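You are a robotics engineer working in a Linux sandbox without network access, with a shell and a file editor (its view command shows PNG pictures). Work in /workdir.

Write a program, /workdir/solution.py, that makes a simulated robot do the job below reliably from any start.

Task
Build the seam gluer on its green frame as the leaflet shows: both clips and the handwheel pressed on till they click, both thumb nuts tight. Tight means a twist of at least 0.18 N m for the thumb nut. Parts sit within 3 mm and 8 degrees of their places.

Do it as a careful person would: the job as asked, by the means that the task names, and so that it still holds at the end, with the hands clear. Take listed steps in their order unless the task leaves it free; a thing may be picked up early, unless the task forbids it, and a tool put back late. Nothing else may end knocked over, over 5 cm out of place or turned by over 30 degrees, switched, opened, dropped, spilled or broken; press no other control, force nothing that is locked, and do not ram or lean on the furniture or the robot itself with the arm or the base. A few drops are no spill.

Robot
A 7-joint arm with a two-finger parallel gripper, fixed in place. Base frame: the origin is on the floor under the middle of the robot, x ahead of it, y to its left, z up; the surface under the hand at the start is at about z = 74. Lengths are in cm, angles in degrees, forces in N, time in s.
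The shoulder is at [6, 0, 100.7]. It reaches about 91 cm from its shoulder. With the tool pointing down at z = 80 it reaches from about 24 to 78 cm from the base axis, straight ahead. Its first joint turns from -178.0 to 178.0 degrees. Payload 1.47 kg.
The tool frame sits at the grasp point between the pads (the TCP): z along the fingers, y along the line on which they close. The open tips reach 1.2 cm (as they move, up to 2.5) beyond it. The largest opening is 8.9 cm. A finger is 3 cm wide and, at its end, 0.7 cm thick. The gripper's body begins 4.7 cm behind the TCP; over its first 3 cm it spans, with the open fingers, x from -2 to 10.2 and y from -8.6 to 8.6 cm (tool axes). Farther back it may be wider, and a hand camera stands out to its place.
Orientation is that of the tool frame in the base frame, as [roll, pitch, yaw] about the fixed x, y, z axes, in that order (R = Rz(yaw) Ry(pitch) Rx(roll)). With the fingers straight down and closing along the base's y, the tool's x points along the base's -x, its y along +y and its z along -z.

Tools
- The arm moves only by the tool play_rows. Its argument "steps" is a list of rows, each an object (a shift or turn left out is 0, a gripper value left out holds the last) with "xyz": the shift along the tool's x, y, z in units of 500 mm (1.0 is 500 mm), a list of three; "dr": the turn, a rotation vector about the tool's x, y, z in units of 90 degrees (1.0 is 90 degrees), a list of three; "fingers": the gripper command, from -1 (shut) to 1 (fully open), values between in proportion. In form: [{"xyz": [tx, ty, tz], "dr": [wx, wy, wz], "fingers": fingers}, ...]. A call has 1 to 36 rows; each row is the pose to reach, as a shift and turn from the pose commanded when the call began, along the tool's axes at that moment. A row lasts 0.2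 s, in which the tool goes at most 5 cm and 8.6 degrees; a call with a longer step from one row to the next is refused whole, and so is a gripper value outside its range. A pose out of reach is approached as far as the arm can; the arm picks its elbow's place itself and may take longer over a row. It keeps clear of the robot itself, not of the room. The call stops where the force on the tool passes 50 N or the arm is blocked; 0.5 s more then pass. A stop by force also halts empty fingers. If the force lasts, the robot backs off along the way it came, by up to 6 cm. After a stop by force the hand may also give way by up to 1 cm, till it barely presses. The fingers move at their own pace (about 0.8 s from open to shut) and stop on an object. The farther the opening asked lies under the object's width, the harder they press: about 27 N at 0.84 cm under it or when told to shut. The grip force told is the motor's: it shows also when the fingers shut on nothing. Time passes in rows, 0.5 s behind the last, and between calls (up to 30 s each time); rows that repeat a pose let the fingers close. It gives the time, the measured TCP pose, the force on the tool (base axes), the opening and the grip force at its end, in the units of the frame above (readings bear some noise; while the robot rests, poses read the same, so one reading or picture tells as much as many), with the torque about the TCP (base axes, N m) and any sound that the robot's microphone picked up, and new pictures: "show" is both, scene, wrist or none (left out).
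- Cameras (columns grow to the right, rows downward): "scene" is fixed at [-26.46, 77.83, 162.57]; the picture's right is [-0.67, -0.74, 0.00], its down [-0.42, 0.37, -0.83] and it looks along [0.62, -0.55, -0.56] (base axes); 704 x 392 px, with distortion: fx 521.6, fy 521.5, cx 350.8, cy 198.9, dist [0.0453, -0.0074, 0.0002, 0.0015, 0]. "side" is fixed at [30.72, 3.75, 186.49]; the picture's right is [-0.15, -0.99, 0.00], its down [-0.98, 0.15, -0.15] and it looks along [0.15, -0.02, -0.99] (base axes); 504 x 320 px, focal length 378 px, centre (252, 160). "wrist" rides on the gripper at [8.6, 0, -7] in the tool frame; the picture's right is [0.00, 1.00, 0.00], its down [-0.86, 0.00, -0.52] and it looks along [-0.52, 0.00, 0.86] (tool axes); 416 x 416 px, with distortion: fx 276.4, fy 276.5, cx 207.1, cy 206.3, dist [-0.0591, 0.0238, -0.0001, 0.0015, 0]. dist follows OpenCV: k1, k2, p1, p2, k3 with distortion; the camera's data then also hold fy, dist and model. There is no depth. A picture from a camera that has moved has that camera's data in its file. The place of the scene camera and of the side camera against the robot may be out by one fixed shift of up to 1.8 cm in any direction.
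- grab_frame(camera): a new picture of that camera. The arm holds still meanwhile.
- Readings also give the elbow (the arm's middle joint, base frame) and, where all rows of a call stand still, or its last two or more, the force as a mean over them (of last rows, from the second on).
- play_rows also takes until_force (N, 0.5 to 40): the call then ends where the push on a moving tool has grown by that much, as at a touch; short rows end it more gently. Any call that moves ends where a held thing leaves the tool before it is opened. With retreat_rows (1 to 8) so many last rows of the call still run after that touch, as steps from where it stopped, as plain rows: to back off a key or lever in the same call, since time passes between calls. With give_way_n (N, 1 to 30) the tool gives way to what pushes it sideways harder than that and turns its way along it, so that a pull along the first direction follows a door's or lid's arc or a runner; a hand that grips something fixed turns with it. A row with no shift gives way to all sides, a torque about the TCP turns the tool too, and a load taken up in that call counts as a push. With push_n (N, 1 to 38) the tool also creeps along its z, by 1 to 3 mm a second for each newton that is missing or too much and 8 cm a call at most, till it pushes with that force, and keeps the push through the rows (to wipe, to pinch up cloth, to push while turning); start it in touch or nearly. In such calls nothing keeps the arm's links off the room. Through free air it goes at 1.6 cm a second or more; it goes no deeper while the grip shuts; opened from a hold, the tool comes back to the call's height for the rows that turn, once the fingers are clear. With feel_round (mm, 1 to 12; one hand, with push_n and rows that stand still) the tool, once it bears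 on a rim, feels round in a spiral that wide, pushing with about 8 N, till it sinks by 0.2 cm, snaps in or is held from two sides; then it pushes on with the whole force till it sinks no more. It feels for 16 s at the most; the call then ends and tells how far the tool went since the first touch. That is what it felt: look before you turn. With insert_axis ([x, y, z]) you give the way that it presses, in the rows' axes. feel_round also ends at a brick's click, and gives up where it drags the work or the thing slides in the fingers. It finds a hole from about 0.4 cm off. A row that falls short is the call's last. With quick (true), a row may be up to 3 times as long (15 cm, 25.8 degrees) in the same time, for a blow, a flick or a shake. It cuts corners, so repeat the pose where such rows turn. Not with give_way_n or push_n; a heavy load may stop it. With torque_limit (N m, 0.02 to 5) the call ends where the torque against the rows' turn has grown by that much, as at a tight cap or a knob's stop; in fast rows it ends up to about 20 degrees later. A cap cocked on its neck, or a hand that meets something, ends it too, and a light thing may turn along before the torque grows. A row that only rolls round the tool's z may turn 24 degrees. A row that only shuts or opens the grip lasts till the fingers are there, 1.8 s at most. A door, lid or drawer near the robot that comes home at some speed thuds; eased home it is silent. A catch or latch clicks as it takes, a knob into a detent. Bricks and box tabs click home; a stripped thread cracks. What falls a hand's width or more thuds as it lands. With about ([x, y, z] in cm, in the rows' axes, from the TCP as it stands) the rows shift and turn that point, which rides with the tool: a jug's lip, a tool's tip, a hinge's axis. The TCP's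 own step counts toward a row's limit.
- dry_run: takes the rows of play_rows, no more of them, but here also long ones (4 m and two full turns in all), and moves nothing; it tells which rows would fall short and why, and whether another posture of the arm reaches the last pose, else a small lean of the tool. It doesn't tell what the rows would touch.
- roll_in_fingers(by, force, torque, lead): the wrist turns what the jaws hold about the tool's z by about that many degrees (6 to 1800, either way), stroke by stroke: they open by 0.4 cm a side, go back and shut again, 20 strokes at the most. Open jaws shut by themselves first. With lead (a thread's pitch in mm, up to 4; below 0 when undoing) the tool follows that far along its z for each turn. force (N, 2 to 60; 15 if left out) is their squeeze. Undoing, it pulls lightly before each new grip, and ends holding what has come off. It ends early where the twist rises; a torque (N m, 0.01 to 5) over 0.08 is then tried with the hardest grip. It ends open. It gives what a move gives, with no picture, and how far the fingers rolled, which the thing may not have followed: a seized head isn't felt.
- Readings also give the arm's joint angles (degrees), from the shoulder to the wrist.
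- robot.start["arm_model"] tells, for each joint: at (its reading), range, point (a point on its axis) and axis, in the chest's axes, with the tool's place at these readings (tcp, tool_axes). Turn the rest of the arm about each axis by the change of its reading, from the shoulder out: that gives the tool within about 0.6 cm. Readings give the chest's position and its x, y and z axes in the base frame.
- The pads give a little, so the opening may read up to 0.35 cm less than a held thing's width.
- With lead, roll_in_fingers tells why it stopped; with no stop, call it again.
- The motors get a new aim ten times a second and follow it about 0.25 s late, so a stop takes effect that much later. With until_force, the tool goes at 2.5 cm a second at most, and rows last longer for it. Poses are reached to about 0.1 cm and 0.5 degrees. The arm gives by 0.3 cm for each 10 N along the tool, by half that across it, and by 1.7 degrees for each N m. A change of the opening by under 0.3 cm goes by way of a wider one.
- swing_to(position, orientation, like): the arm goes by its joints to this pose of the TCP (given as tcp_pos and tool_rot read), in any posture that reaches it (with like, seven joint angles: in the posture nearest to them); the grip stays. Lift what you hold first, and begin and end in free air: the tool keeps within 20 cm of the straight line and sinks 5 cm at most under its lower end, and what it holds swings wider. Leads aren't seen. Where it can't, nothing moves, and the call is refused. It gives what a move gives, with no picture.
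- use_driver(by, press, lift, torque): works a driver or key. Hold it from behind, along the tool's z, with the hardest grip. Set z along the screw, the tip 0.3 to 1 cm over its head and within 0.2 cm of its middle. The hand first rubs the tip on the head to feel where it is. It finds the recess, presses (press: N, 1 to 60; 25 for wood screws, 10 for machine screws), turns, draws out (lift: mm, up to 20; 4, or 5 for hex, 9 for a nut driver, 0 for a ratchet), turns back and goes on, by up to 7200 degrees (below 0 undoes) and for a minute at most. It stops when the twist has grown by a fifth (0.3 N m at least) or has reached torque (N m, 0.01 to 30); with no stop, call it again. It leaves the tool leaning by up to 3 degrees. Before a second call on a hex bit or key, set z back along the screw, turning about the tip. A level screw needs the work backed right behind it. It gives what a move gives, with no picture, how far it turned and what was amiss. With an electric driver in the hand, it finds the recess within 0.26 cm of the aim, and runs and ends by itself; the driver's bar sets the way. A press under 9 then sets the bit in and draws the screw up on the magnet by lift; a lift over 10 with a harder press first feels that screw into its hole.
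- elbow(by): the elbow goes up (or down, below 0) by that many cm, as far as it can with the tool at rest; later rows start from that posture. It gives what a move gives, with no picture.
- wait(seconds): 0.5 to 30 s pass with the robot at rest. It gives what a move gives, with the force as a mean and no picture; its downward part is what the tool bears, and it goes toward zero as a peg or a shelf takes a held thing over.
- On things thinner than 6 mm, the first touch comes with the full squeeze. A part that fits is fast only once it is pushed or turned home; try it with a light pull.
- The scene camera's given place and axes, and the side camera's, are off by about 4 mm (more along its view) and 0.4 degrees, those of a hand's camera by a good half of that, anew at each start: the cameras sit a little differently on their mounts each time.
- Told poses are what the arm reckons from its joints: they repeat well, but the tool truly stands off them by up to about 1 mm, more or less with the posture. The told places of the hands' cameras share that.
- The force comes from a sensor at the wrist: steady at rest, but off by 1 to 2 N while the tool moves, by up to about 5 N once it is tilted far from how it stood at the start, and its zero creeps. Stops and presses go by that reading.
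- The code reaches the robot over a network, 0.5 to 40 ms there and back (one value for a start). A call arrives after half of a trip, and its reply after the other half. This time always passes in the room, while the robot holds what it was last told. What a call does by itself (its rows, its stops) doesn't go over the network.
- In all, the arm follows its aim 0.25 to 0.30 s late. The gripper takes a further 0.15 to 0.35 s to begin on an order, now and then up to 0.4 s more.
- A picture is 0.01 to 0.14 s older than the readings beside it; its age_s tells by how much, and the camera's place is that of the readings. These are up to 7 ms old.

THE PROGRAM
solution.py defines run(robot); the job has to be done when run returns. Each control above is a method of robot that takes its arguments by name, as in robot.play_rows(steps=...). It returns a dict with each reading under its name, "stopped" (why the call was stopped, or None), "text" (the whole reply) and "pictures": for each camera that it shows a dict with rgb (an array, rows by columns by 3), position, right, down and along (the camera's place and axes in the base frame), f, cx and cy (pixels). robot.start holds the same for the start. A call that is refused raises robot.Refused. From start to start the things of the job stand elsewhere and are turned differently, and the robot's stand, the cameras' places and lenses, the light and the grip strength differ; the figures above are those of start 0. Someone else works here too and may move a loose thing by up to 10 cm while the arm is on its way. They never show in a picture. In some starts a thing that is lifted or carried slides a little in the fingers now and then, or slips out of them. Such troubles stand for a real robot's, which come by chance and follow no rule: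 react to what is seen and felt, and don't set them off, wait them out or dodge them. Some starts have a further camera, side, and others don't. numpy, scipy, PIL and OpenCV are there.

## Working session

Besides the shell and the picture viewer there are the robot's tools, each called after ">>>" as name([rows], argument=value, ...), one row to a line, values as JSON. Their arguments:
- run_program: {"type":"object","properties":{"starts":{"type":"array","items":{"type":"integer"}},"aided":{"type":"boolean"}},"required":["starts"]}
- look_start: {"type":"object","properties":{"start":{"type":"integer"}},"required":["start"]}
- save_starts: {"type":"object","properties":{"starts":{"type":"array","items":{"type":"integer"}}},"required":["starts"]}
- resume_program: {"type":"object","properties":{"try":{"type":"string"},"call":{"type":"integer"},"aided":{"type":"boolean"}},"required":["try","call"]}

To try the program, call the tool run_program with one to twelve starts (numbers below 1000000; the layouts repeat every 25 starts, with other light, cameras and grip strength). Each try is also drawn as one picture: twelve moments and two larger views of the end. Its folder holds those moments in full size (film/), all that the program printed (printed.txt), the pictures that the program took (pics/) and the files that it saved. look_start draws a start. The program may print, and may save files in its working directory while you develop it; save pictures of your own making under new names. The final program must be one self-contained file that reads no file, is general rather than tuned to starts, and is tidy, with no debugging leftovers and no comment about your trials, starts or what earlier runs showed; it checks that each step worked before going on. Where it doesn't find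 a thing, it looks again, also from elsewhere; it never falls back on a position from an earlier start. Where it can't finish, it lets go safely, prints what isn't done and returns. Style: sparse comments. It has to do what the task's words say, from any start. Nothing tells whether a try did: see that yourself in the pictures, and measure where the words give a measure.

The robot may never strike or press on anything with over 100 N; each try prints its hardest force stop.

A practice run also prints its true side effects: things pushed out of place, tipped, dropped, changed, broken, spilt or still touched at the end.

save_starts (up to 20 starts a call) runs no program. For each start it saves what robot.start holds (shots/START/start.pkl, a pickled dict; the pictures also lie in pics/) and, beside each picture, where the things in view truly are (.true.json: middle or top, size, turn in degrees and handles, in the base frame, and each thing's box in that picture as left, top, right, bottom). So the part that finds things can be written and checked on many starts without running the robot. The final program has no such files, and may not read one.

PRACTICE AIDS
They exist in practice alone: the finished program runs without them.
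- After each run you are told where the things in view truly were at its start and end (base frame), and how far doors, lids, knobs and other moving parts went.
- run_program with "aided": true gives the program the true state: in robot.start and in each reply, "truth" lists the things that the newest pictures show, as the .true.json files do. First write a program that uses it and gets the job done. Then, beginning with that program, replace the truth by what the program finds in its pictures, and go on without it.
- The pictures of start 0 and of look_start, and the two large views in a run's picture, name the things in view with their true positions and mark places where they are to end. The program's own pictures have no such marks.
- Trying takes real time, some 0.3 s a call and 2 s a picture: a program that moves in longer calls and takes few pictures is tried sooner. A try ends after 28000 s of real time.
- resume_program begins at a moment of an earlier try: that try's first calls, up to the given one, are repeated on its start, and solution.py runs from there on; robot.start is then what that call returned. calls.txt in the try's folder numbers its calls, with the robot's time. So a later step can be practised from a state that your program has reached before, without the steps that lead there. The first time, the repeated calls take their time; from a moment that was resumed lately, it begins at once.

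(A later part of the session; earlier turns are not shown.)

```bash
cd /workdir; cat src/g_arm.py src/h_plan.py
```

```text
# ---------------------------------------------------------------- the arm

SHOULDER = np.array([6.0, 0.0, 100.7])
UPPER_ARM, FOREARM, FULL_OPENING, STIFFNESS = 29.77, 35.12, 8.88, 20.0
DOWN = pose(R=np.diag([1.0, -1.0, -1.0]))


class Mishap(Exception):
    """Something went wrong that another attempt may mend; the greater the weight, the less likely."""

    def __init__(self, text, weight=1):
        super().__init__(text)
        self.weight = weight


def tool(p, yaw, lean=0.0):
    """The tool pointing down with its camera toward yaw, its tip leaning toward the camera's side."""
    return pose(p) @ turn(EZ, yaw) @ turn(EY, -lean) @ DOWN


def around(radius, azimuth, z):
    return np.r_[SHOULDER[:2] + radius * turn(EZ, azimuth)[:2, 0], z]


def split(T):
    """Place, tilt and heading, the heading counted so that the wrist doesn't wind up."""
    axis, azimuth = np.array([T[1, 2], -T[0, 2], 0]), heading(T[:3, 3] - SHOULDER)
    tilt = unit(axis) * np.arctan2(np.linalg.norm(axis), -T[2, 2])
    return np.r_[T[:3, 3], tilt, azimuth + wrap(heading(cv2.Rodrigues(-tilt)[0] @ T[:3, 0]) - azimuth)]


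def join(c):
    return pose(c[:3], cv2.Rodrigues(c[3:6])[0]) @ turn(EZ, c[6]) @ DOWN


def line(A, B, step):
    """The poses after A on the way to B."""
    a, b = split(A), split(B)
    n = int(max(gap(A, B) / step, (abs(a[6] - b[6]) + np.degrees(np.linalg.norm(a[3:6] - b[3:6]))) / 7.5)) + 1
    return [join(a + (b - a) * (k + 1) / n) for k in range(n)]


def wrist(T):
    z = T[:3, 2]
    back = SHOULDER - T[:3, 3]
    return T[:3, 3] - 24.7 * z + 7.6 * unit(back - (back @ z) * z)


def strain(T):
    """How awkward the pose is for the arm: 0 at ease, infinite beyond its reach or its wrist's range."""
    out = wrist(T) - SHOULDER
    length, twist = np.linalg.norm(out), abs(split(T)[6] - heading(T[:3, 3] - SHOULDER))
    if not 14 < length < 64.6 or twist > 155:
        return np.inf
    bend = np.degrees(np.arccos((FOREARM ** 2 + length ** 2 - UPPER_ARM ** 2) / (2 * FOREARM * length)))
    forearm = turn(EZ, heading(out)) @ turn(EY, bend + 12.7 - np.degrees(np.arcsin(out[2] / length)))
    along, aside, up = T[:3, 2] @ forearm[:3, :3]
    flex = np.degrees(np.arccos(np.clip(along, -1, 1)))
    if flex < 8 or up > 0.3 * abs(aside):
        return np.inf
    return max(length - 62.5, 0) + max(25 - flex, 0) / 10 + max(twist - 95, 0) / 40


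def camera_pose(picture):
    U, _, V = np.linalg.svd(np.array([picture["right"], picture["down"], picture["along"]], float).T)
    return pose(picture["position"], U @ V)


class Arm:
    """aim is the pose last commanded, pose the one measured."""

    def __init__(self, robot):
        self.robot, self.reply, self.heard = robot, robot.start, collections.Counter()
        self.aim = self.pose
        self.mount = inv(self.pose) @ camera_pose(robot.start["pictures"]["wrist"])
        self.correction = np.eye(4)

    @property
    def pose(self):
        return reading_pose(self.reply)

    @property
    def width(self):
        return self.reply["gripper_width"]

    @property
    def force(self):
        return np.array(self.reply["contact_force"], float)

    def call(self, name, **arguments):
        """Gives whether the call ran to its end."""
        try:
            self.reply = getattr(self.robot, name)(**arguments)
        except self.robot.Refused as refusal:
            raise Mishap(f"the robot refused a move ({refusal})") from None
        self.aim = self.pose
        self.heard.update(re.findall(r"\w+", " ".join(re.findall(r"heard: (.*)", self.reply["text"]))))
        return not self.reply["stopped"] and "out of reach" not in self.reply["text"]

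    def follow(self, poses, opening=None, **options):
        fingers = {} if opening is None else {"fingers": float(np.clip(2 * opening / FULL_OPENING - 1, -1, 1))}
        for i in range(0, len(poses), 36):
            way = [self.aim] + poses[i:i + 36]
            steps = [inv(way[0]) @ T for T in way[1:]]
            rows = [{"xyz": (S[:3, 3] / 50).tolist(), "dr": (rotvec(S) * 2 / np.pi).tolist(), **fingers} for S in steps]
            ran = self.call("play_rows", steps=rows, **options)
            aim = way[-1] if ran else min(line(way[0], way[-1], 0.05), key=lambda T: gap(T, self.pose))
            if ran and "until_force" in options:
                self.aim = aim
            elif "push_n" not in options and gap(aim, self.pose) < 0.3 and angle(aim, self.pose) < 1.5:
                miss = np.r_[self.pose[:3, 3] - aim[:3, 3], rotvec(self.pose @ inv(aim))]
                self.aim = nudge(aim, 0.2 * miss * ran)
            if not ran:
                return False
        return True

    def move(self, *goals, opening=None, step=4.0):
        """Through free air, by way of each goal."""
        poses = [self.aim]
        for goal in goals:
            poses += line(poses[-1], goal, step)
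        if not self.follow(poses[1:], opening):
            raise Mishap(f"a move fell short ({self.reply['stopped'] or 'out of reach'})")

    def rise(self, by, step=1.5):
        self.move(raised(self.aim, by), step=step)

    def probe(self, goal, force, step):
        """Toward the goal till something resists. Gives whether the way was free."""
        return self.follow(line(self.aim, goal, step), until_force=force)

    def feel(self, way):
        """Feels round for an opening, pushing along way."""
        free = self.force
        self.follow([self.aim] * 5, push_n=10, feel_round=4, insert_axis=(way @ self.aim[:3, :3]).tolist())
        self.ease(way, free)

    def ease(self, way, free):
        """Takes back the push along way, till the force reads as it did in free air."""
        back = min((self.force - free) @ way + 1, 0) / STIFFNESS
        if back < -0.08:
            self.follow([pose(back * way * k / 4) @ self.aim for k in (1, 2, 3, 4)])
            self.aim = self.pose

    def fingers(self, opening):
        self.follow([self.aim] * 2, opening)

    def look(self):
        picture = self.robot.grab_frame(camera="wrist")["pictures"]["wrist"]
        camera = camera_pose(picture)
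        return View(picture, camera @ self.correction, camera @ inv(self.mount), finger_screen(round(self.width, 1)))


# ---------------------------------------------------------------- choosing a grip

RESTS = [np.eye(4), turn(EX, 90), turn(EX, -90), turn(EY, 90), turn(EY, -90), turn(EX, 180)]
LEANS = (0, 6, -6, 13, -13, 22, -22, 30, -30, 38, -38, 45, -45, 52, 60, 68)
HOVER, SPARE_DROP, HOME = 7.0, 0.8, np.array([50.0, 0.0])
Plan = collections.namedtuple("Plan", "cost at hover grip width opening place goal drop")


class Grip:
    """T is the tool's pose in the part's axes."""

    def __init__(self, T, width, cost=0.0):
        self.T, self.width, self.cost = T, width, cost


def lie(kind, T):
    """The number of the rest in which the part most nearly lies."""
    ups = np.array([(T @ S)[2, :3] for S in kind.twins])
    if kind.round is not None:
        ups = ups * np.eye(3)[kind.round]
        ups[:, 3 - kind.round] = np.sqrt(abs(1 - ups[:, kind.round] ** 2))
    return int(np.argmax([(ups @ R[2, :3]).max() - 1e-4 * k for k, R in enumerate(RESTS)]))


def resting(kind, T, rest=None):
    """The same pose named so that it lies most nearly in one of RESTS, and that rest's number."""
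    rest = lie(kind, T) if rest is None else rest
    twins = [kind.nearest_twin(T, turn(EZ, yaw) @ RESTS[rest]) for yaw in range(0, 360, 30)]
    return max(twins, key=lambda U: U[2, :3] @ RESTS[rest][2, :3]), rest


def steady_rests(kind):
    """The numbers of the different ways in which it can lie, without those in which it topples easily."""
    sizes = [abs(R[:3, :3] @ kind.size) for R in RESTS]
    return {k for k, size in enumerate(sizes) if lie(kind, RESTS[k]) == k and size[2] < 2.2 * size[:2].min()}


def toppled(kind, T):
    """The pose in which a part ends that is let go touching the table, or None if it could fall either way."""
    faces = np.diag(T[2, :3])
    if kind.round is not None:
        faces = np.array([faces[kind.round], T[2, :3] - faces[kind.round]])
    weights, P = np.linalg.norm(faces / kind.size, axis=1), apply(T, kind.shape.wire)
    if np.sort(weights)[-2] < 0.5 * weights.max():
        axis, foot = np.cross(T[:3, :3] @ unit(faces[weights.argmax()]), EZ), P[P[:, 2].argmin()]
        return pose(foot) @ turn(unit(axis), np.degrees(np.arcsin(np.linalg.norm(axis)))) @ pose(-foot) @ T


def lean_cost(lean):
    return abs(lean) / 18 + max(abs(lean) - 24, 0) / 7 + max(abs(lean) - 45, 0) ** 2 / 150


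@functools.lru_cache(None)
def grips(kind, rest):
    """The ways to hold a part that lies so."""
    found, centre = [], kind.middle * [1, kind.round != 1, 1]
    offsets = (0, -0.6, 0.6, -1.2, 1.2) + (-1.5, 1.5) * (kind is WHEEL or rest > 0)
    spun = kind.round is not None and abs(RESTS[rest][2, kind.round]) > 0.9
    for yaw in range(0, 360, 30 if spun else 90):
        axes = turn(EZ, -yaw) @ RESTS[rest] @ pose(-centre)
        P = apply(axes, kind.shape.cloud)
        floor, local = P[:, 2].min(), P[abs(P[:, 0]) < 3.2]
        low, high = local[:, 1].min(), local[:, 1].max()
        width, tip = high - low, fingertip(min(high - low, FULL_OPENING))
        faces = local[local[:, 1] < low + 0.06], local[local[:, 1] > high - 0.06]
        top = min(face[:, 2].max() for face in faces)
        bites = np.unique(np.minimum([0.5, 0.7, 0.95, 1.25, 1.6, 2.1], top - floor - 0.14)) if width < 7.5 else ()
        for lean, offset, bite in itertools.product(LEANS if rest else LEANS[:-3], offsets, bites):
            side = 1.55 * np.sin(np.radians(lean))
            T = tool((offset + side, (low + high) / 2, top - bite + abs(side)), 0, lean) @ shift(z=-tip)
            if all(holds(apply(inv(T), face), face[:, 0], tip) for face in faces):
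                if room_between(apply(inv(T), P[::3]), hand_boxes(width)[6:]) > 0.3:
                    cost = lean_cost(lean) + 1.3 * abs(offset) + 1.5 * max(1.3 - bite, 0) + 0.3 * max(bite - 1.6, 0)
                    found.append(Grip(inv(axes) @ T, width, cost))
    return found


@functools.lru_cache(None)
def ways_down(kind, grip):
    """The ways to set a held part on the table: a cost, its pose over the origin, and the lie in which it ends."""
    ways, hand = [], corners(hand_boxes(grip.width + 0.45))
    for lean in LEANS:
        T = tool((0, 0, 0), 0, lean) @ inv(grip.T)
        T = shift(*-apply(T, kind.middle)[:2]) @ kind.lying(T, 0)
        drop = 0.1 - apply(T @ grip.T, hand)[..., 2].min()
        end = toppled(kind, T) if drop < SPARE_DROP else None
        if end is not None:
            ways.append((lean_cost(lean) + angle(end, T) / 3 + 2 * max(drop, 0), T, lie(kind, end)))
    return [way for way in ways if way[2] == 0] or ways


@functools.lru_cache(None)
def righting(kind, rest, steps=2):
    """The cost of getting a part upright from this lie in so many steps, and the best grips to begin with."""
    if rest == 0 or steps == 0:
        return np.inf if rest else 0.0, []
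    ways = [(8 + grip.cost + cost + righting(kind, end, steps - 1)[0], grip)
            for grip in grips(kind, rest) for cost, _, end in ways_down(kind, grip) if end != rest]
    least = min((cost for cost, _ in ways), default=np.inf)
    return least, [grip for cost, grip in ways if cost < least + 0.5]


def holds(face, across, tip):
    """Whether a pad covers this face well, on both sides of the part's middle."""
    inside = np.minimum(1.5 - abs(face[:, 0]), tip - face[:, 2])
    return inside.max() > 0.27 and across[inside > 0].min() < 0.3 and across[inside > 0].max() > -0.3


def room_between(P, boxes):
    """The least distance from points to boxes, up to 2."""
    room = 2.0
    for low, high in boxes:
        Q = P[(P[:, 2] > low[2] - room) & (P[:, 2] < high[2] + room)]
        outside = np.maximum(np.maximum(low - Q, Q - high), 0)
        room = np.sqrt(np.einsum("ij,ij->i", outside, outside).min(initial=room ** 2))
    return room


class Room:
    """What the hand has to keep clear of."""

    def __init__(self, scene, *but):
        self.scene = scene
        self.clouds = [apply(t.T, t.kind.shape.cloud) for t in scene.things if t not in but]
        self.bounds = np.array([(P.min(0) - 2, P.max(0) + 2) for P in self.clouds])
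        self.cloud = np.vstack(self.clouds)
        self.tall = cKDTree(self.cloud[self.cloud[:, 2] > scene.table + 3][::4])

    def clearance(self, T, opening):
        boxes = hand_boxes(opening)
        points = apply(T, corners(boxes))
        forearm = wrist(T) + np.outer((0, 5, 10, 15, 20), unit(SHOULDER - wrist(T)))
        outer = np.vstack([*points, *(points[:4] + points[4:]) / 2, forearm[0] + 6 * np.array([EX, EY, -EY])])
        if outer[:, 2].min() < self.scene.table + 0.03 or self.scene.bordered(outer).any():
            return 0.0
        if self.tall.query(forearm, distance_upper_bound=6)[0].min() < 6:
            return 0.0
        low, high = points.min(0), points.max(0)
        close = np.all((low[:, None] < self.bounds[:, 1]) & (high[:, None] > self.bounds[:, 0]), 2)
        room = 2.0
        for P, which in zip(self.clouds, close.T):
            if which.any():
                room = min(room, room_between(apply(inv(T), P[P[:, 2] > low[which, 2].min() - 2]), boxes[which]))
        return room

    def tightness(self, poses, opening, least=0.08):
        """The cost of passing through these poses."""
        narrowest = np.inf
        for T in poses:
            narrowest = min(narrowest, self.clearance(T, opening))
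            if narrowest < least or strain(T) == np.inf:
                return np.inf
        return 3 * max(0.5 - narrowest, 0)

    def failures(self, T):
        """How often about this pose has been tried in vain."""
        return sum(gap(S, T) < 0.9 and angle(S, T) < 25 for S in self.scene.shunned)

    def aloft(self, T, hanging=4.0):
        """An upright pose above T, from which the hand can turn and travel freely."""
        c = split(T)
        c[2:6] = max(c[2], self.scene.table + 15.5 + hanging), 0, 0, 0
        ring = np.c_[circle(0, 0, 13.5), np.full(16, -2.0)]
        for _ in range(40):
            if np.linalg.norm(wrist(join(c)) - SHOULDER) > 63 or self.scene.bordered(c[:3] + ring).any():
                c[:2] += unit(HOME - c[:2])
        return join(c)

    def way_up(self, T, height, way=EZ):
        poses = [pose(s * way) @ T for s in np.linspace(0, height, int(height / 2.5) + 2)]
        return poses + line(poses[-1], self.aloft(poses[-1]), 5.0)[:-1]

    def ways_out(self, thing, at):
        """Directions along the pads in which a part may be drawn from where it lies, each with a cost."""
        up, P = unit(EZ - at[2, 1] * at[:3, 1]), apply(thing.T, thing.kind.shape.cloud[::4])
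        if not self.scene.lodged(thing):
            return [(0.0, up)]
        ways = [way for a in (0, 20, -20, 40, -40, 60, -60) if (way := turn(at[:3, 1], a)[:3, :3] @ up) @ at[:3, 2] < -0.4]
        snags = [np.mean([self.scene.inside(P + s * way, thing) for s in (0.7, 1.5, 2.5, 4, 6)]) for way in ways]
        return sorted(((150 * snag + 1 - way[2], way) for snag, way in zip(snags, ways) if way[2] > 0.2), key=lambda w: w[0])[:3]


class Place:
    """Where a part is to go. It comes down by lead, and may be let go up to drop above."""

    def __init__(self, kind, T, lead, drop):
        self.kind, self.T, self.lead, self.drop = kind, T, lead, drop
        self.way, self.beyond, self.start, self.lookout = -EZ, 0.0, shift(z=lead), shift(z=lead)

    def rate(self, room, at, width):
        """The cost of putting the part here with the tool at that pose, and the height to let go at."""
        if at[2, 2] > -0.35 or strain(at) == np.inf:
            return np.inf, 0.0
        drops = np.arange(0, self.drop + 0.01, 0.1)
        k = bisect.bisect(drops, 0, key=lambda d: min(room.clearance(raised(at, d), width + w) for w in (0.45, 0)) > 0.08)
        if k == len(drops):
            return np.inf, 0.0
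        T = raised(at, drops[k])
        poses = [pose(self.beyond * self.way) @ T, raised(T, 2.5)]
        poses += room.way_up(shift(*self.start[:2, 3]) @ T, self.lookout[2, 3] - drops[k])
        return strain(at) + 2.5 * drops[k] + room.tightness(poses, width + 0.45), drops[k]

    def best(self, room, grip):
        """The cost, the drop and the part's pose of the best way to put it here."""
        best = np.inf, 0.0, None
        for cost, goal in sorted(self.goals(grip), key=lambda way: way[0] + strain(way[1] @ grip.T)):
            if cost + strain(goal @ grip.T) < best[0]:
                more, drop = self.rate(room, goal @ grip.T, grip.width)
                best = min(best, (cost + more, drop, goal), key=lambda rating: rating[0])
        return best


class Seat(Place):
    """A part's place on the frame. The handwheel goes on from the side."""

    def __init__(self, kind, T, lead, drop):
        super().__init__(kind, T, lead, drop)
        if kind is WHEEL:
            self.way, self.beyond = T[:3, 1], 0.6
            self.start, self.lookout = pose(-2.8 * self.way), pose(10 * EZ - 5.4 * self.way)

    def holds(self, thing):
        """Whether the part lies in this seat, or hangs on its way in."""
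        T = thing.kind.nearest_twin(thing.T, self.T)
        off = (T - self.T)[:3, 3]
        return thing.kind is self.kind and angle(T, self.T) < 12 and np.linalg.norm(off[:2]) < 0.4 and off[2] < self.lead - 1

    def least(self, grip):
        rolls_when_pressed = self.kind is CLIP and grip.width > 4
        return 9.0 * rolls_when_pressed

    def goals(self, grip):
        twins = [turn(EZ, a) for a in range(0, 360, 30)] if self.kind is NUT else self.kind.twins
        return [(self.least(grip), self.T @ S) for S in twins]


class Spare(Place):
    """A free patch of the table, where a part can be put down or turned over, to be taken afresh."""

    def __init__(self, room, thing):
        kind, scene = thing.kind, room.scene
        spots = np.array([around(r, a, scene.table) for r in range(36, 64, 2) for a in range(-40, 41, 3)])
        free, ring = cKDTree(room.cloud[:, :2]).query(spots[:, :2])[0], np.c_[circle(0, 0, 13), np.ones(16)]
        free *= [not scene.bordered(spot + ring).any() for spot in spots] & (scene.inland(spots) > 15)
        worth = np.minimum(free, 10 + np.linalg.norm(kind.size) / 3) - 0.02 * np.linalg.norm(spots - thing.middle, axis=1)
        super().__init__(kind, pose(spots[worth.argmax()]), 5.0, SPARE_DROP)

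    def ways(self, grip):
        ways = [(cost + min(righting(self.kind, end)[0], 70), T, end) for cost, T, end in ways_down(self.kind, grip)]
        return sorted(ways, key=lambda way: way[0])

    def least(self, grip):
        return min((way[0] for way in self.ways(grip)), default=np.inf)

    def goals(self, grip):
        kind = self.kind
        for cost, T, end in self.ways(grip)[:3]:
            onward = [resting(kind, toppled(kind, T))[0] @ later.T for later in righting(kind, end)[1]]
            for Z in (self.T @ turn(EZ, yaw) for yaw in range(0, 360, 30)):
                rolls_to_edge = kind.round is not None and abs((Z @ T)[1, kind.round]) > 0.5
                yield cost + 2 * rolls_to_edge + min((strain(Z @ at) for at in onward), default=0), Z @ T


def takes(thing):
    """The grips that suit a part as it lies, each with a cost and the tool's pose."""
    kind = thing.kind
    for rest in sorted({lie(kind, R) for R in RESTS}):
        T = resting(kind, thing.T, rest)[0]
        if T[2, :3] @ RESTS[rest][2, :3] > 0.25:
            for roll, grip in itertools.product((0, -10, 10, -20, 20) if kind.round == 1 and rest == 0 else (0,), grips(kind, rest)):
                at = T @ turn(EY, roll) @ grip.T
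                if at[2, 2] < -0.3:
                    yield grip.cost + abs(roll) / 15, at, grip


def choose_plan(room, thing, place, limit):
    """The cheapest way to take the thing and put it at the place, or None."""
    options = [(cost + 4 * room.failures(at), place.least(grip), at, grip) for cost, at, grip in takes(thing)]
    best, rating, patience = None, functools.lru_cache(None)(functools.partial(place.best, room)), 150
    for cost, least, at, grip in sorted(options, key=lambda option: option[0] + option[1]):
        if cost + least >= limit or patience == 0:
            break
        cost += strain(at)
        if cost + least >= limit or room.clearance(at, grip.width) < 0.08:
            continue
        patience -= best is not None
        more, drop, goal = rating(grip)
        ways = room.ways_out(thing, at) if cost + more < limit else ()
        for (snags, way), (spare, fee) in itertools.product(ways, ((1.5, 0), (0.7, 0.8))):
            opening, total = min(grip.width + spare, FULL_OPENING), cost + more + snags + fee
            if total < limit and (total := total + room.tightness(room.way_up(at, HOVER, way), opening)) < limit:
                limit, best = total, Plan(total, at, pose(HOVER * way) @ at, grip.T, grip.width, opening, place, goal, drop)
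    return best


def drags(room, thing):
    """The shifts along the table that would bring a part nearer or into the open, each with a cost."""
    scene, P = room.scene, apply(thing.T, thing.kind.shape.cloud[::3])
    others = cKDTree(room.cloud[room.cloud[:, 2] > scene.table + 0.15, :2])
    ring, lengthwise = np.c_[circle(0, 0, 10), np.full(16, 3.0)], heading(thing.T[:3, thing.kind.size.argmax()])
    for toward, length in itertools.product([*range(0, 360, 20), lengthwise, lengthwise + 180], (5, 9, 13)):
        way = turn(EZ, toward)[:3, 0]
        blocked = any(scene.inside(P + s * way + 0.2 * EZ, thing).mean() > 0.02 for s in range(1, length + 2))
        end = thing.middle + length * way
        if not blocked and scene.inland(end) > 10:
            free = min(np.mean(np.sort(others.query((P + length * way)[:, :2])[0])[:len(P) // 2]), 6)
            far = max(np.linalg.norm((end - SHOULDER)[:2]) - 66, 0) + max(abs(end[1]) - 45, 0)
            yield far - 0.6 * free + 7 * scene.bordered(end + ring).mean() + 0.05 * length, length * way


def pinches(thing, aim):
    """Poses of the open fingers round a spot of a part, however it is turned, each with a cost and the opening."""
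    cloud = apply(thing.T, thing.kind.shape.cloud[::2]) - aim
    for yaw in range(0, 360, 15):
        P = apply(turn(EZ, -yaw), cloud)
        P = P[abs(P[:, 0]) < 2.2]
        top, low, high = P[:, 2].max(), P[:, 1].min(), P[:, 1].max()
        bites = np.unique(np.minimum([0.7, 1.2, 2.2], np.ptp(P[:, 2]) - 0.15)) if high - low < 6.5 else ()
        for lean, offset, bite in itertools.product((0, 15, -15, 30, -30, 40, 48, 56), (0, 0.6, 1.2), bites):
            side = 1.55 * np.sin(np.radians(lean))
            if bite > 0.4 + (1.55 * np.cos(np.radians(lean)) + offset - abs(side)) * np.tan(np.radians(abs(lean))):
                T = tool((side - np.sign(lean) * offset, (low + high) / 2, top - bite + abs(side)), 0, lean)
                cost = abs(lean) / 25 + offset + (high - low) / 3 + max(1.5 - bite, 0)
                yield cost, pose(aim) @ turn(EZ, yaw) @ T @ shift(z=-fingertip(2)), high - low + 0.8


def touches(thing):
    """Poses of the shut fingertips on top of a part, best on its far side lest it tip, each with a cost and the opening."""
    P, azimuth = apply(thing.T, thing.kind.shape.cloud), heading(thing.middle - SHOULDER)
    top = P[P[:, 2] > P[:, 2].max() - 0.1]
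    aims = thing.middle + apply(turn(EZ, azimuth), [(0.4, 0, 0), (-0.4, 0, 0), (-0.6, 0.9, 0), (-0.6, -0.9, 0)])
    spots, tips = top[cKDTree(top).query(aims)[1]], list(itertools.product((-1.4, 1.4), (-0.6, 0.6), [fingertip(0)]))
    for k, lean, side, roll in itertools.product(range(4), (0, 15, 25, 33, 40, 45, 50), range(-50, 51, 10), range(0, 360, 30)):
        R = turn(EZ, azimuth + side) @ turn(EY, -lean) @ turn(EZ, roll) @ DOWN
        edge = apply(R, tips)
        T = pose(spots[k] - edge[edge[:, 2] < edge[:, 2].min() + 0.05].mean(0)) @ R
        yield 8 + 1.5 * min(k, 2) + lean / 25 + abs(side) / 90 + abs(roll % 180 - 90) / 90, T, 0.0


def choose_rescue(room, thing):
    """For a part that has no proper grip: the tool's pose, the opening, and the shift to drag it by or None to lift it."""
    def clear(holds):
        holds = [(cost + strain(T), T, opening) for cost, T, opening in holds if not room.failures(T)]
        holds.sort(key=lambda hold: hold[0])
        holds = (hold for hold in holds if hold[0] < np.inf and room.tightness(room.way_up(hold[1], HOVER), hold[2]) < np.inf)
        return list(itertools.islice(holds, 30))

    holds, length = clear(pinches(thing, thing.middle)), thing.kind.size.max()
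    if holds:
        return *min(holds, key=lambda hold: hold[0] + room.tightness([hold[1]], hold[2]))[1:], None
    ends = [thing.middle + s * (length / 2 - 1) * thing.T[:3, thing.kind.size.argmax()] for s in (1, -1)]
    holds = sum((clear(pinches(thing, end)) for end in ends if length > 4), clear(touches(thing)))
    best, limit = None, np.inf
    for (cost, by), (more, T, opening) in sorted(itertools.product(drags(room, thing), holds), key=lambda w: w[0][0] + w[1][0]):
        if cost + more < limit:
            total = cost + more + room.tightness(line(T, pose(by) @ T, 1.5) + room.way_up(pose(by) @ T, HOVER), opening)
            if total < limit:
                limit, best = total, (T, opening, by)
    return best
```

```bash
cd /workdir; cat src/i_work.py
```

```text
# ---------------------------------------------------------------- the job

# The leaflet's steps: the part, its seats in the frame's axes, the height where it first meets anything,
# and how far above its seat it may be let go where the fingers have no room.
STEPS = (
    (PAN, [(0, 0, 1.0)], 7.4, 0.3),
    (LOW, [(0, -7.42, 4.0), (0, 7.42, 4.0)], 12.6, 1.0),
    (STEEL, [(0, 0, 5.8)], 13.0, 0.2),
    (ROD, [(2.78, 0, 6.6)], 13.0, 1.9),
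    (TALL, [(0, -7.42, 5.83), (0, 7.42, 5.83)], 12.6, 0.3),
    (RUBBER, [(0, 0, 9.6)], 13.0, 0.2),
    (BLOCK, [(0, -7.42, 9.67), (0, 7.42, 9.67)], 12.6, 0.3),
    (CLIP, [(0, -7.42, 11.83), (0, 7.42, 11.83)], 12.6, 0.0),
    (WHEEL, [(0, -9.9, 5.8)], 5.8, 0.0),
    (PLATE, [(6.2, 0, 7.0)], 8.2, 0.7),
    (FEED, [(-5.52, 0, 7.4)], 10.6, 2.7),
    (GUIDE, [(-5.52, -4.4, 8.0), (-5.52, 4.4, 8.0)], 10.6, 0.2),
    (NUT, [(-6.92, -4.4, 10.05), (-6.92, 4.4, 10.05)], 10.6, 0.0),
)
THREAD, PITCH, TWIST = 0.85, 0.1, 0.25
LATCHING, PATIENCE = (CLIP, WHEEL), 18


class Job:
    def __init__(self, robot):
        self.arm, self.scene = Arm(robot), Scene(74.0)
        self.held = self.grip = self.width = None
        self.clues, self.last_seen, self.shaken, self.regrips = {}, {}, False, 0
        self.dice = np.random.default_rng(0)
        self.undone, self.seated = [], {}

    # Moving and looking

    def room(self, *but):
        return Room(self.scene, self.held, *but)

    def unwind(self):
        """Brings the elbow back over the arm's line, from where it drifts off."""
        height = self.scene.table + 34
        if self.scene.frame:
            self.arm.move(self.room().aloft(self.arm.aim), tool((*HOME, height), 0))
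        self.arm.call("swing_to", position=[*HOME.tolist(), height], orientation=[180, 0, 0], like=[0, 0, 0, 97, 0, 88, 0])

    def travel(self, goal, opening=None):
        if not self.held and abs(self.arm.reply["joint angles"][0] - heading(self.arm.aim[:3, 3] - SHOULDER)) > 70:
            self.unwind()
        start, room, hanging = self.arm.aim, self.room(), 4.0
        widths = set(np.linspace(self.arm.width, self.arm.width if opening is None else opening, 3))
        if self.held:
            hanging = max(hanging, apply(inv(self.grip), self.held.kind.shape.wire)[:, 2].max())
        elif all(room.tightness(line(start, goal, 2.0), width, 1.5) < np.inf for width in widths):
            return self.arm.move(goal, opening=opening)
        if opening is None or opening < self.arm.width:
            return self.arm.move(room.aloft(start, hanging), room.aloft(goal, hanging), goal, opening=opening)
        self.arm.move(room.aloft(start, hanging))
        self.arm.move(room.aloft(goal, hanging), goal, opening=opening)

    def views_from(self, poses):
        views = []
        for T in poses:
            if not self.scene.frame:
                self.arm.move(T, opening=FULL_OPENING)
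            elif self.room().tightness([T], FULL_OPENING, 1.0) < np.inf:
                self.travel(T, FULL_OPENING)
            else:
                continue
            views.append(self.arm.look())
        return views

    def flats(self, views):
        return [Flat(v, v.on_level([[v.c[0], 0.8 * v.c[1]]], self.scene.table)[0], min(42, 1.25 * (v.camera[2, 3] - self.scene.table)))
                for v in views]

    def sweep(self, turned):
        z = self.scene.table
        near = [tool(around(45, a + turned, z + 28), a + turned) for a in (-50, -27, -2, 22, 46)]
        far = [tool(around(60, a + turned, z + 24.5), a + turned, 31) for a in (52, 36, 18, -2, -24)]
        return self.views_from(near + far)

    def comb(self, views=()):
        """Pictures that, with these, show each spot of the kit's patch twice."""
        scene, room, P = self.scene, self.room(), self.scene.patch()
        poses = [tool(around(r, a, scene.table + z), a + side, lean)
                 for r, a, z, side, lean in self.dice.uniform((34, -65, 21, -130, 0), (72, 65, 28, 130, 48), (900, 5))]
        poses = [T for T in poses if -31 < (inv(scene.frame.T) @ T)[1, 3] < 42 and room.tightness([T], FULL_OPENING, 1.5) < np.inf]
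        sights = np.array([scene.shown_well(P, scene.first_views[0].moved(T)) for T in poses])
        wanted, chosen = 2 - sum((scene.shown_well(P, view) for view in views), np.zeros(len(P))), []
        while (gain := sights @ np.maximum(wanted, 0) ** 2).max() > 9:
            chosen.append(poses[gain.argmax()])
            wanted -= sights[gain.argmax()]
            sights[gain.argmax()] = False
        return self.views_from(sorted(chosen, key=lambda T: heading(T[:3, 3] - SHOULDER)))

    def find_frame(self):
        """Finds the frame, and by it the camera's exact seat on the hand. Gives the pictures taken."""
        scene, views = self.scene, []
        self.unwind()
        for turned, least in ((0, 0.18), (8, 0.14), (-8, 0.1)):
            views += self.sweep(turned)
            found = scene.search(FRAME, self.flats(views), scene.usual_rests(FRAME), tries=4)
            if found and found[0].score > least:
                break
        else:
            raise Mishap("the frame isn't in sight")
        T = pose(found[0].T[:3, 3]) @ turn(EZ, heading(found[0].T[:3, 0]))
        scene.things = [Thing(FRAME, T)]
        scene.frame = scene.things[0]
        scene.find_borders(self.flats(views))
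        views += self.views_from([T @ turn(EZ, yaw) @ tool((out, 0, z), 0, lean) for yaw, lean, out, z in (
            (-90, 0, 9, 20), (-45, 20, 0, 19), (0, 0, 9, 20), (0, 25, -2, 20), (45, -10, 8, 22), (90, 0, 9, 20))])
        showing = [v for v in views if v.shows(apply(T, [FRAME.middle]), margin=30).all()]
        fingers = finger_shape(self.arm.width)
        scene.frame.T, self.arm.correction = calibrate(FRAME.shape, T, showing, fingers, *find_fingers(fingers, views))
        scene.table = scene.frame.T[2, 3]
        for view in views:
            view.camera = view.camera @ self.arm.correction
        return views

    def survey(self):
        scene = self.scene
        views = scene.first_views = self.find_frame()
        for least in (0.55, 0.5, 0.35):
            if least > 0.35:
                views += self.comb(views)
                flats = self.flats(views)
                scene.find_borders(flats)
            scene.take_stock(flats, least)
            scene.add_holders(views)
            if not any(scene.lacks(kind) for kind in PARTS):
                break
        scene.first_spots = [t.middle for t in scene.things if t.loose]

    def views_of(self, spot, turns):
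        """Pictures of a spot from above, with the camera toward each of these sides."""
        radius, azimuth = np.linalg.norm((spot - SHOULDER)[:2]), heading(spot - SHOULDER)
        height = max(spot[2] + 12, self.scene.table + 19.5)
        if radius > 68:
            return self.views_from([tool(around(62, azimuth + a / 8, height + 2), azimuth + a / 3, 28) for a in turns])
        poses = [tool((*spot[:2], height), azimuth + a) @ shift(2.5) for a in turns]
        return self.views_from([self.room().aloft(T) for T in poses])

    def look_for(self, kind):
        """Looks where there are clues, then everywhere, till a loose part of this kind is found."""
        scene, before = self.scene, self.last_seen.get(kind, np.eye(4))
        stands = [(t.middle + 4 * EZ, (-140, -70, 0, 70, 140)) for t in scene.things if t.kind in (FRAME, RACK)]
        looks = [(spot, (-70, 0, 70)) for spot in self.clues.pop(kind, ())] + [(None, ()), *stands, (None, ())]
        expected, seen, checked = None if before is None else lie(kind, before), [], []
        for spot, turns in looks:
            views = self.comb() if spot is None else self.views_of(spot, turns)
            scene.recheck(views)
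            for guess in scene.find_stray(kind, self.flats(views), expected, spot)[:2] if views else ():
                if guess.score > 0.25 and all(np.linalg.norm(guess.middle - spot) > 2.5 for spot in checked):
                    checked.append(guess.middle)
                    close = self.views_of(guess.middle, (-100, -35, 35, 100)) or views
                    seen = apart(seen + scene.find_stray(kind, self.flats(close), expected, guess.middle))
                    if seen and seen[0].score > 0.52:
                        return scene.admit(seen[0], before)
        if not seen or seen[0].score < 0.28:
            raise Mishap(f"no {kind.name} is in sight", 6)
        return scene.admit(seen[0], before)

    def lose(self, thing, fallen=False, clues=None):
        """Notes that a part has to be looked for."""
        self.scene.things.remove(thing)
        self.last_seen[thing.kind] = None if fallen else thing.T
        self.clues[thing.kind] = clues or [thing.middle]

    # Taking

    def plan(self, thing, place):
        """A plan for the place if there is a good one, else for a spare spot, else any."""
        room, good = self.room(thing), 9.0 if self.regrips < 2 else 25.0
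        wanted = thing.kind is place.kind
        direct = wanted and lie(thing.kind, thing.T) == 0 and choose_plan(room, thing, place, good)
        return direct or choose_plan(room, thing, Spare(room, thing), 99.0) or wanted and choose_plan(room, thing, place, 25.0)

    def approach(self, thing, place):
        """Goes above the thing and makes sure where it lies. Gives the plan for taking it, or None."""
        arm, plan = self.arm, self.plan(thing, place)
        for _ in range(4):
            if plan:
                self.travel(plan.hover, max(plan.opening, 5.5))
            views = [arm.look()] if plan else self.views_of(thing.middle, (-60, 0, 60))
            seen = self.scene.confirm(thing, views)
            if not seen:
                self.lose(thing)
                raise Mishap(f"the {thing.kind.name} isn't where it was")
            thing.T = seen.T
            self.scene.refine_near(thing, views)
            plan = self.plan(thing, place)
            if not plan or (gap(arm.pose, plan.hover) < 1.6 and angle(arm.pose, plan.at) < 17):
                return plan
        self.travel(plan.hover, plan.opening)
        return plan

    def rescue(self, thing):
        """Gets a part that can't be taken to a better spot: pinched anyhow, or drawn with the fingertips on top of it."""
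        arm, way = self.arm, choose_rescue(self.room(thing), thing)
        if not way:
            self.lose(thing, fallen=True)
            raise Mishap(f"there is no way to take the {thing.kind.name}", 4)
        at, opening, by = way
        self.scene.shunned.append(at)
        self.travel(raised(at, HOVER), opening)
        above = arm.probe(raised(at, 1.0), 6, 0.5)
        if above and opening:
            arm.probe(at, 5, 0.2)
            arm.fingers(0)
            if by is None and arm.width > 0.5:
                if self.draw_out(thing, inv(thing.T) @ arm.pose, raised(at, HOVER)):
                    return self.set_down()
            elif arm.width > 0.5:
                arm.rise(0.15)
                arm.probe(pose(by) @ arm.aim, 14, 0.5)
            arm.fingers(opening)
        elif above and not arm.probe(raised(at, -0.6), 3, 0.1):
            end = pose(by) @ raised(arm.pose, -0.35)
            arm.rise(-0.35, step=0.1)
            arm.probe(end, 14, 0.5)
        thing.T = shift(*(arm.pose - at)[:2, 3]) @ thing.T
        self.lose(thing)
        arm.rise(HOVER)

    def take(self, thing, plan):
        arm, up = self.arm, unit((plan.hover - plan.at)[:3, 3])
        arm.move(plan.hover, opening=plan.opening)
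        if arm.probe(pose(up) @ plan.at, 6, 0.5):
            arm.probe(plan.at, 5, 0.2)
        if gap(arm.pose, plan.at) < 0.3:
            arm.fingers(0)
            if -0.45 < arm.width - plan.width < 0.25 and self.draw_out(thing, plan.grip @ inv(plan.at) @ arm.pose, plan.hover):
                return
            arm.fingers(plan.opening)
        self.scene.shunned.append(plan.at)
        thing.misses += 1
        arm.move(pose(HOVER * up) @ arm.aim, step=1.5)
        raise Mishap(f"the grip on the {thing.kind.name} failed")

    def draw_out(self, thing, grip, goal):
        """Lifts a gripped part, gently if it is lodged. Gives whether it came free; if not, it is put back."""
        arm, start = self.arm, self.arm.aim
        self.held, self.grip, self.width = thing, grip, arm.width
        if not self.scene.lodged(thing):
            arm.move(goal, step=1.5)
        elif not arm.follow(line(start, goal, 0.4), until_force=14, give_way_n=4):
            self.check_hold()
            arm.probe(start, 6, 0.4)
            self.held = None
        return self.held is not None

    def check_hold(self):
        if abs(self.arm.width - self.width) > 0.4:
            raise Mishap(f"the {self.held.kind.name} slipped")

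    def see_held(self, view):
        """Corrects the grip. The part is taken to have slid or turned between the pads only on clear signs."""
        shape, start = self.held.kind.shape, view.hand @ inv(self.grip)
        others, R = self.scene.near(start[:3, 3], 12, self.held), view.hand[:3, :3]
        level = np.c_[unit(np.cross(R[:, 1], EZ)), R[:, 1], EZ]
        firm = np.kron(np.eye(2), level) @ np.diag([0.2, 0.03, 0.005, *np.radians([0.1, 0.05, 0.3])])
        loose = np.kron(np.eye(2), R) @ np.diag([0.4, 0.04, 0.4, *np.radians([0.5, 6, 0.5])])
        T, share = polish(shape, fit(shape, start, [view], firm, others, (7, 5, 3, 2, 1.5))[0], [view], firm, others)
        guesses = [nudge(start, np.r_[R @ [dx, 0, dz], np.radians(tip) * R[:, 1]]) for dx, dz, tip in (
            (0, 0, 0), (0, 0.5, 0), (0.6, 0, 0), (-0.6, 0, 0), (0, 0, 14), (0, 0, -14), (0, 1, 0), (0, 0, 30), (0, 0, -30))]
        slid = best_fit(fit(shape, guess, [view], loose, others, (9, 5, 3, 2, 1.5, 1.5)) for guess in guesses)[0]
        slid, slid_share = polish(shape, slid, [view], loose, others)
        if slid_share > max(1.2 * share, share + 0.12, 0.38):
            self.grip = inv(slid) @ view.hand
        elif share > 0.33:
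            self.grip = inv(nudge(T, np.r_[(start - T)[:3, 3] * (0.5 if gap(start, T) < 0.2 else 0), 0, 0, 0])) @ view.hand
        elif self.held.kind not in LATCHING and self.regrips < 2:
            self.width, self.regrips = None, self.regrips + 1
            raise Mishap(f"the {self.held.kind.name} doesn't hang as it was taken")

    # Putting

    def line_up(self, plan):
        """Brings the held part to where its way into the place begins. Gives the tool's last pose, and the drop."""
        arm, place, goal = self.arm, plan.place, plan.goal
        self.travel(place.lookout @ goal @ self.grip)
        for _ in range(3):
            self.check_hold()
            self.see_held(arm.look())
            goal = place.kind.nearest_twin(goal, arm.pose @ inv(self.grip))
            at = goal @ self.grip
            cost, drop = place.rate(self.room(), at, plan.width)
            if cost == np.inf and (gap(at, plan.goal @ plan.grip) > 0.6 or angle(at, plan.goal @ plan.grip) > 5):
                raise Mishap(f"the {place.kind.name} has slid too far")
            if gap(arm.pose, place.lookout @ at) < 0.4 and angle(arm.pose, at) < 3:
                break
            arm.move(place.lookout @ at)
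        arm.move(*([raised(place.start @ at, place.lookout[2, 3])] if place.kind is WHEEL else []), place.start @ at)
        return at, drop if cost < np.inf else plan.drop

    def insert(self, goal, way):
        """Feeds the held part along way, feeling for the opening if it meets a rim. Gives whether it got there."""
        arm = self.arm
        for at_rim in (False, True):
            if at_rim:
                arm.feel(way)
            if (goal - arm.pose)[:3, 3] @ way > 0:
                arm.probe(pose(0.1 * way) @ goal, 7, 0.25)
            self.check_hold()
            if (goal - arm.pose)[:3, 3] @ way < 0.3:
                return True
        return False

    def press(self, at, way):
        """Pushes the held part home, harder and harder. Gives whether it clicked."""
        arm, free, bottomed = self.arm, self.arm.force, False
        arm.heard["snap"] = 0
        if self.insert(pose(-0.55 * way) @ at, way):
            for beyond in (0.6, 1.2, 1.8):
                if not arm.heard["snap"]:
                    arm.probe(pose(beyond * way) @ at, 25, 0.12)
                    bottomed |= beyond < 1 and gap(arm.pose, at) < 0.2
        if bottomed and not arm.heard["snap"] and self.held.kind is CLIP:
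            self.grip = inv(CLIP.flipped(inv(self.grip)))
            arm.ease(way, free)
            raise Mishap("the clip doesn't click and may be upside down")
        return arm.heard["snap"] > 0

    def put(self, plan):
        arm, place = self.arm, plan.place
        for _ in range(3):
            at, drop = self.line_up(plan)
            free = arm.force
            if isinstance(place, Seat) and place.kind in LATCHING:
                home = self.press(at, place.way)
            else:
                home = self.insert(raised(at, drop), place.way)
            arm.ease(place.way, free)
            if home:
                return self.let_go(at @ inv(self.grip), max(place.lead - drop, HOVER))
            self.check_hold()
            arm.move(place.start @ at, step=1.0)
        raise Mishap(f"the {place.kind.name} doesn't go in")

    def let_go(self, T, rise):
        self.arm.fingers(self.arm.width + 0.55)
        self.held.T, self.held = T, None
        self.arm.rise(rise)

    def set_down(self):
        """Puts the held part on a free patch of the table, however it hangs in the fingers."""
        arm, room, thing = self.arm, self.room(), self.held
        spare = Spare(room, thing)
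        cost, drop, goal = spare.best(room, Grip(self.grip, arm.width))
        unsure = cost == np.inf or not self.width or abs(arm.width - self.width) > 0.4
        at = raised(goal, drop) @ self.grip if cost < np.inf else raised(tool(spare.T[:3, 3], 0), fingertip(arm.width))
        self.travel(raised(at, 14 if unsure else 10))
        free = arm.force
        arm.probe(raised(at, -0.3), 4, 0.25)
        arm.ease(-EZ, free)
        self.let_go(arm.pose @ inv(self.grip), HOVER)
        self.lose(thing, unsure)

    def recover(self):
        """Gets the hand into free air and empties it. Notes where a lost part may have fallen."""
        arm, thing = self.arm, self.held
        height = self.scene.table + 19.5 - arm.aim[2, 3]
        if height > 0.5:
            arm.follow(line(arm.aim, raised(arm.aim, min(height, HOVER + 5)), 1.2))
        if thing and arm.width > 0.3:
            self.set_down()
        elif thing:
            here, back = arm.pose[:3, 3], (thing.middle - arm.pose[:3, 3]) * [1, 1, 0]
            steps = np.linspace(0, 1, int(np.linalg.norm(back) / 16) + 2)
            self.lose(thing, True, [np.r_[(here + back * s)[:2], self.scene.table + 9.5] for s in (steps[1:] + steps[:-1]) / 2])
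            self.held = None
            self.shaken |= np.linalg.norm((here - self.scene.frame.middle)[:2]) < 22

    # Finishing

    def inspect(self, thing, views):
        """Gives whether the part sits where it was put; if not, its pose is corrected."""
        if self.scene.astray(thing, views) is not None:
            T = self.scene.astray(thing, views + self.views_of(thing.middle, (-60, 60)))
            hangs = T is not None and np.linalg.norm((T - thing.T)[:2, 3]) < 0.4
            if hangs and thing.kind in (LOW, TALL, BLOCK, PLATE, FEED, GUIDE):
                self.tamp(thing, 10)
                T = self.scene.astray(thing, self.views_of(thing.middle, (-60, 0, 60)))
            if T is not None:
                thing.T = T
                return False
        return True

    def audit(self):
        """After a fall onto the frame: the pan and the rod are done again if they were knocked out of place."""
        covered = any(thing.kind is STEEL for thing in self.seated)
        for thing in [t for t in self.seated if t.kind is (ROD if covered else PAN)]:
            if not self.inspect(thing, self.views_of(thing.middle, (-70, 0, 70))):
                thing.loose = True
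                self.undone.insert(0, self.seated.pop(thing))
        self.shaken = False

    def tamp(self, thing, force):
        """Presses a part into its place with the shut fingers."""
        arm, room, yaw = self.arm, self.room(thing), heading(self.scene.frame.T[:3, 0])
        way, spot, turns = -EZ, np.r_[thing.middle[:2], apply(thing.T, thing.kind.shape.wire)[:, 2].max()], (0, 90, -90)
        if thing.kind is WHEEL:
            way, spot, turns = thing.T[:3, 1], thing.middle - 2.55 * thing.T[:3, 1] - 0.5 * EZ, (-90,)
        at = max((raised(tool(spot, yaw + a), fingertip(0)) for a in turns), key=lambda T: room.clearance(T, 0))
        start = pose(-1.2 * way) @ at
        self.travel(raised(start, HOVER), 0)
        if arm.probe(start, force, 0.3):
            arm.probe(pose(force / STIFFNESS * way) @ at, force, 0.15)
        arm.move(pose(-1.2 * way) @ arm.pose, raised(start, HOVER), step=1.0)

    def mind_latches(self):
        """A latch pops as it comes loose. They are all pressed again till a snap has answered each pop."""
        heard = self.arm.heard
        heard["snap"] = 0
        for thing in 2 * [t for t in self.scene.things if t.kind in LATCHING and not t.loose]:
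            if heard["pop"] > heard["snap"]:
                self.tamp(thing, 20)
        if heard["pop"] > heard["snap"]:
            print("A clip or the handwheel may be loose.")
        heard.clear()

    def tighten(self, nut):
        """Runs the nut down its stud. Gives whether the twist was reached after a fair number of turns."""
        arm, rolled, tight = self.arm, 0.0, False
        nut.T = raised(nut.T, -THREAD)
        spot = apply(nut.T, [0, 0, 0.65 + fingertip(2.6)])
        at = tool(spot, heading(spot - SHOULDER))
        self.travel(raised(at, HOVER), 3.6)
        arm.probe(at, 5, 0.3)
        for _ in range(9):
            arm.call("roll_in_fingers", by=720, lead=10 * PITCH, torque=TWIST)
            rolled += float(re.search(r"fingers rolled: (-?[\d.]+)", arm.reply["text"])[1])
            stop = arm.reply["stopped"] or ""
            tight = "torque" in stop and rolled > 0.4 * 360 * THREAD / PITCH
            if tight or "hold nothing" in stop:
                break
            if "torque" in stop:
                arm.call("roll_in_fingers", by=-180)
            arm.move(pose(spot, arm.aim[:3, :3]), opening=3.6)
        arm.rise(HOVER)
        return tight

    def finish(self, thing, place, views=None):
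        """Makes a part fast that lies in its seat, checks it, and ticks off its step."""
        kind, fast = thing.kind, True
        if kind is NUT:
            fast = self.tighten(thing)
        elif kind in LATCHING and not self.arm.heard["snap"]:
            self.tamp(thing, 20)
            fast = self.arm.heard["snap"] > 0
        if not ((kind in LATCHING or self.inspect(thing, views or [self.arm.look()])) and fast):
            raise Mishap(f"the {kind.name} doesn't sit right")
        thing.loose, self.seated[thing] = False, place
        self.undone.remove(place)

    def attempt(self):
        """Takes a part to its seat, or to where it can be taken better or is out of the way. Gives whether it is seated."""
        scene, kind = self.scene, self.undone[0].kind
        found = [self.look_for(k) for k in {*self.clues, kind} if k in self.clues or not scene.loose(k)]
        if self.shaken:
            self.audit()
        place = self.undone[0]
        for thing, seat in itertools.product(found, self.undone):
            if seat.kind is place.kind and seat.holds(thing):
                thing.T, self.arm.heard["snap"] = seat.T, 0
                self.finish(thing, seat, self.views_of(thing.middle, (0,)) if seat.kind is not NUT else None)
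                return True
        strays = [t for t in scene.things if t.loose and t.kind is not place.kind and scene.in_frame(t.middle)]
        thing = min(strays or scene.loose(place.kind), key=lambda t: t.misses + 0.01 * gap(t.T, place.T))
        plan = self.approach(thing, place)
        if not plan or thing.misses > 2:
            self.rescue(thing)
            return False
        turned = lie(thing.kind, thing.T) != 0 or scene.lodged(thing)
        self.take(thing, plan)
        self.put(plan)
        if plan.place is place:
            self.finish(thing, place)
            return True
        self.regrips, thing.misses = self.regrips + 1, 0
        if turned:
            self.lose(thing)
        return False

    def mount(self):
        """Seats the next part."""
        self.regrips, self.scene.shunned = 0, []
        patience = PATIENCE
        while patience > 0:
            try:
                if patience < PATIENCE:
                    self.recover()
                if self.attempt():
                    return
                patience -= 1
            except Mishap as mishap:
                print(f"{mishap}; trying again")
                patience -= mishap.weight
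        raise Mishap(f"the {self.undone[0].kind.name} couldn't be seated")

    def build(self):
        self.survey()
        self.undone = [Seat(kind, self.scene.frame.T @ shift(*seat), mouth + 1.0 - seat[2], drop)
                       for kind, seats, mouth, drop in STEPS for seat in seats]
        while self.undone:
            self.mount()
            self.mind_latches()


def run(robot):
    job = Job(robot)
    try:
        job.build()
    except Mishap as mishap:
        print(f"Stopped: {mishap}. Not done:", ", ".join(seat.kind.name for seat in job.undone) or "everything")
    try:
        job.recover()
        job.arm.rise(max(job.scene.table + 27 - job.arm.aim[2, 3], 0))
    except Mishap as mishap:
        print(f"The hand couldn't be drawn back: {mishap}")
```

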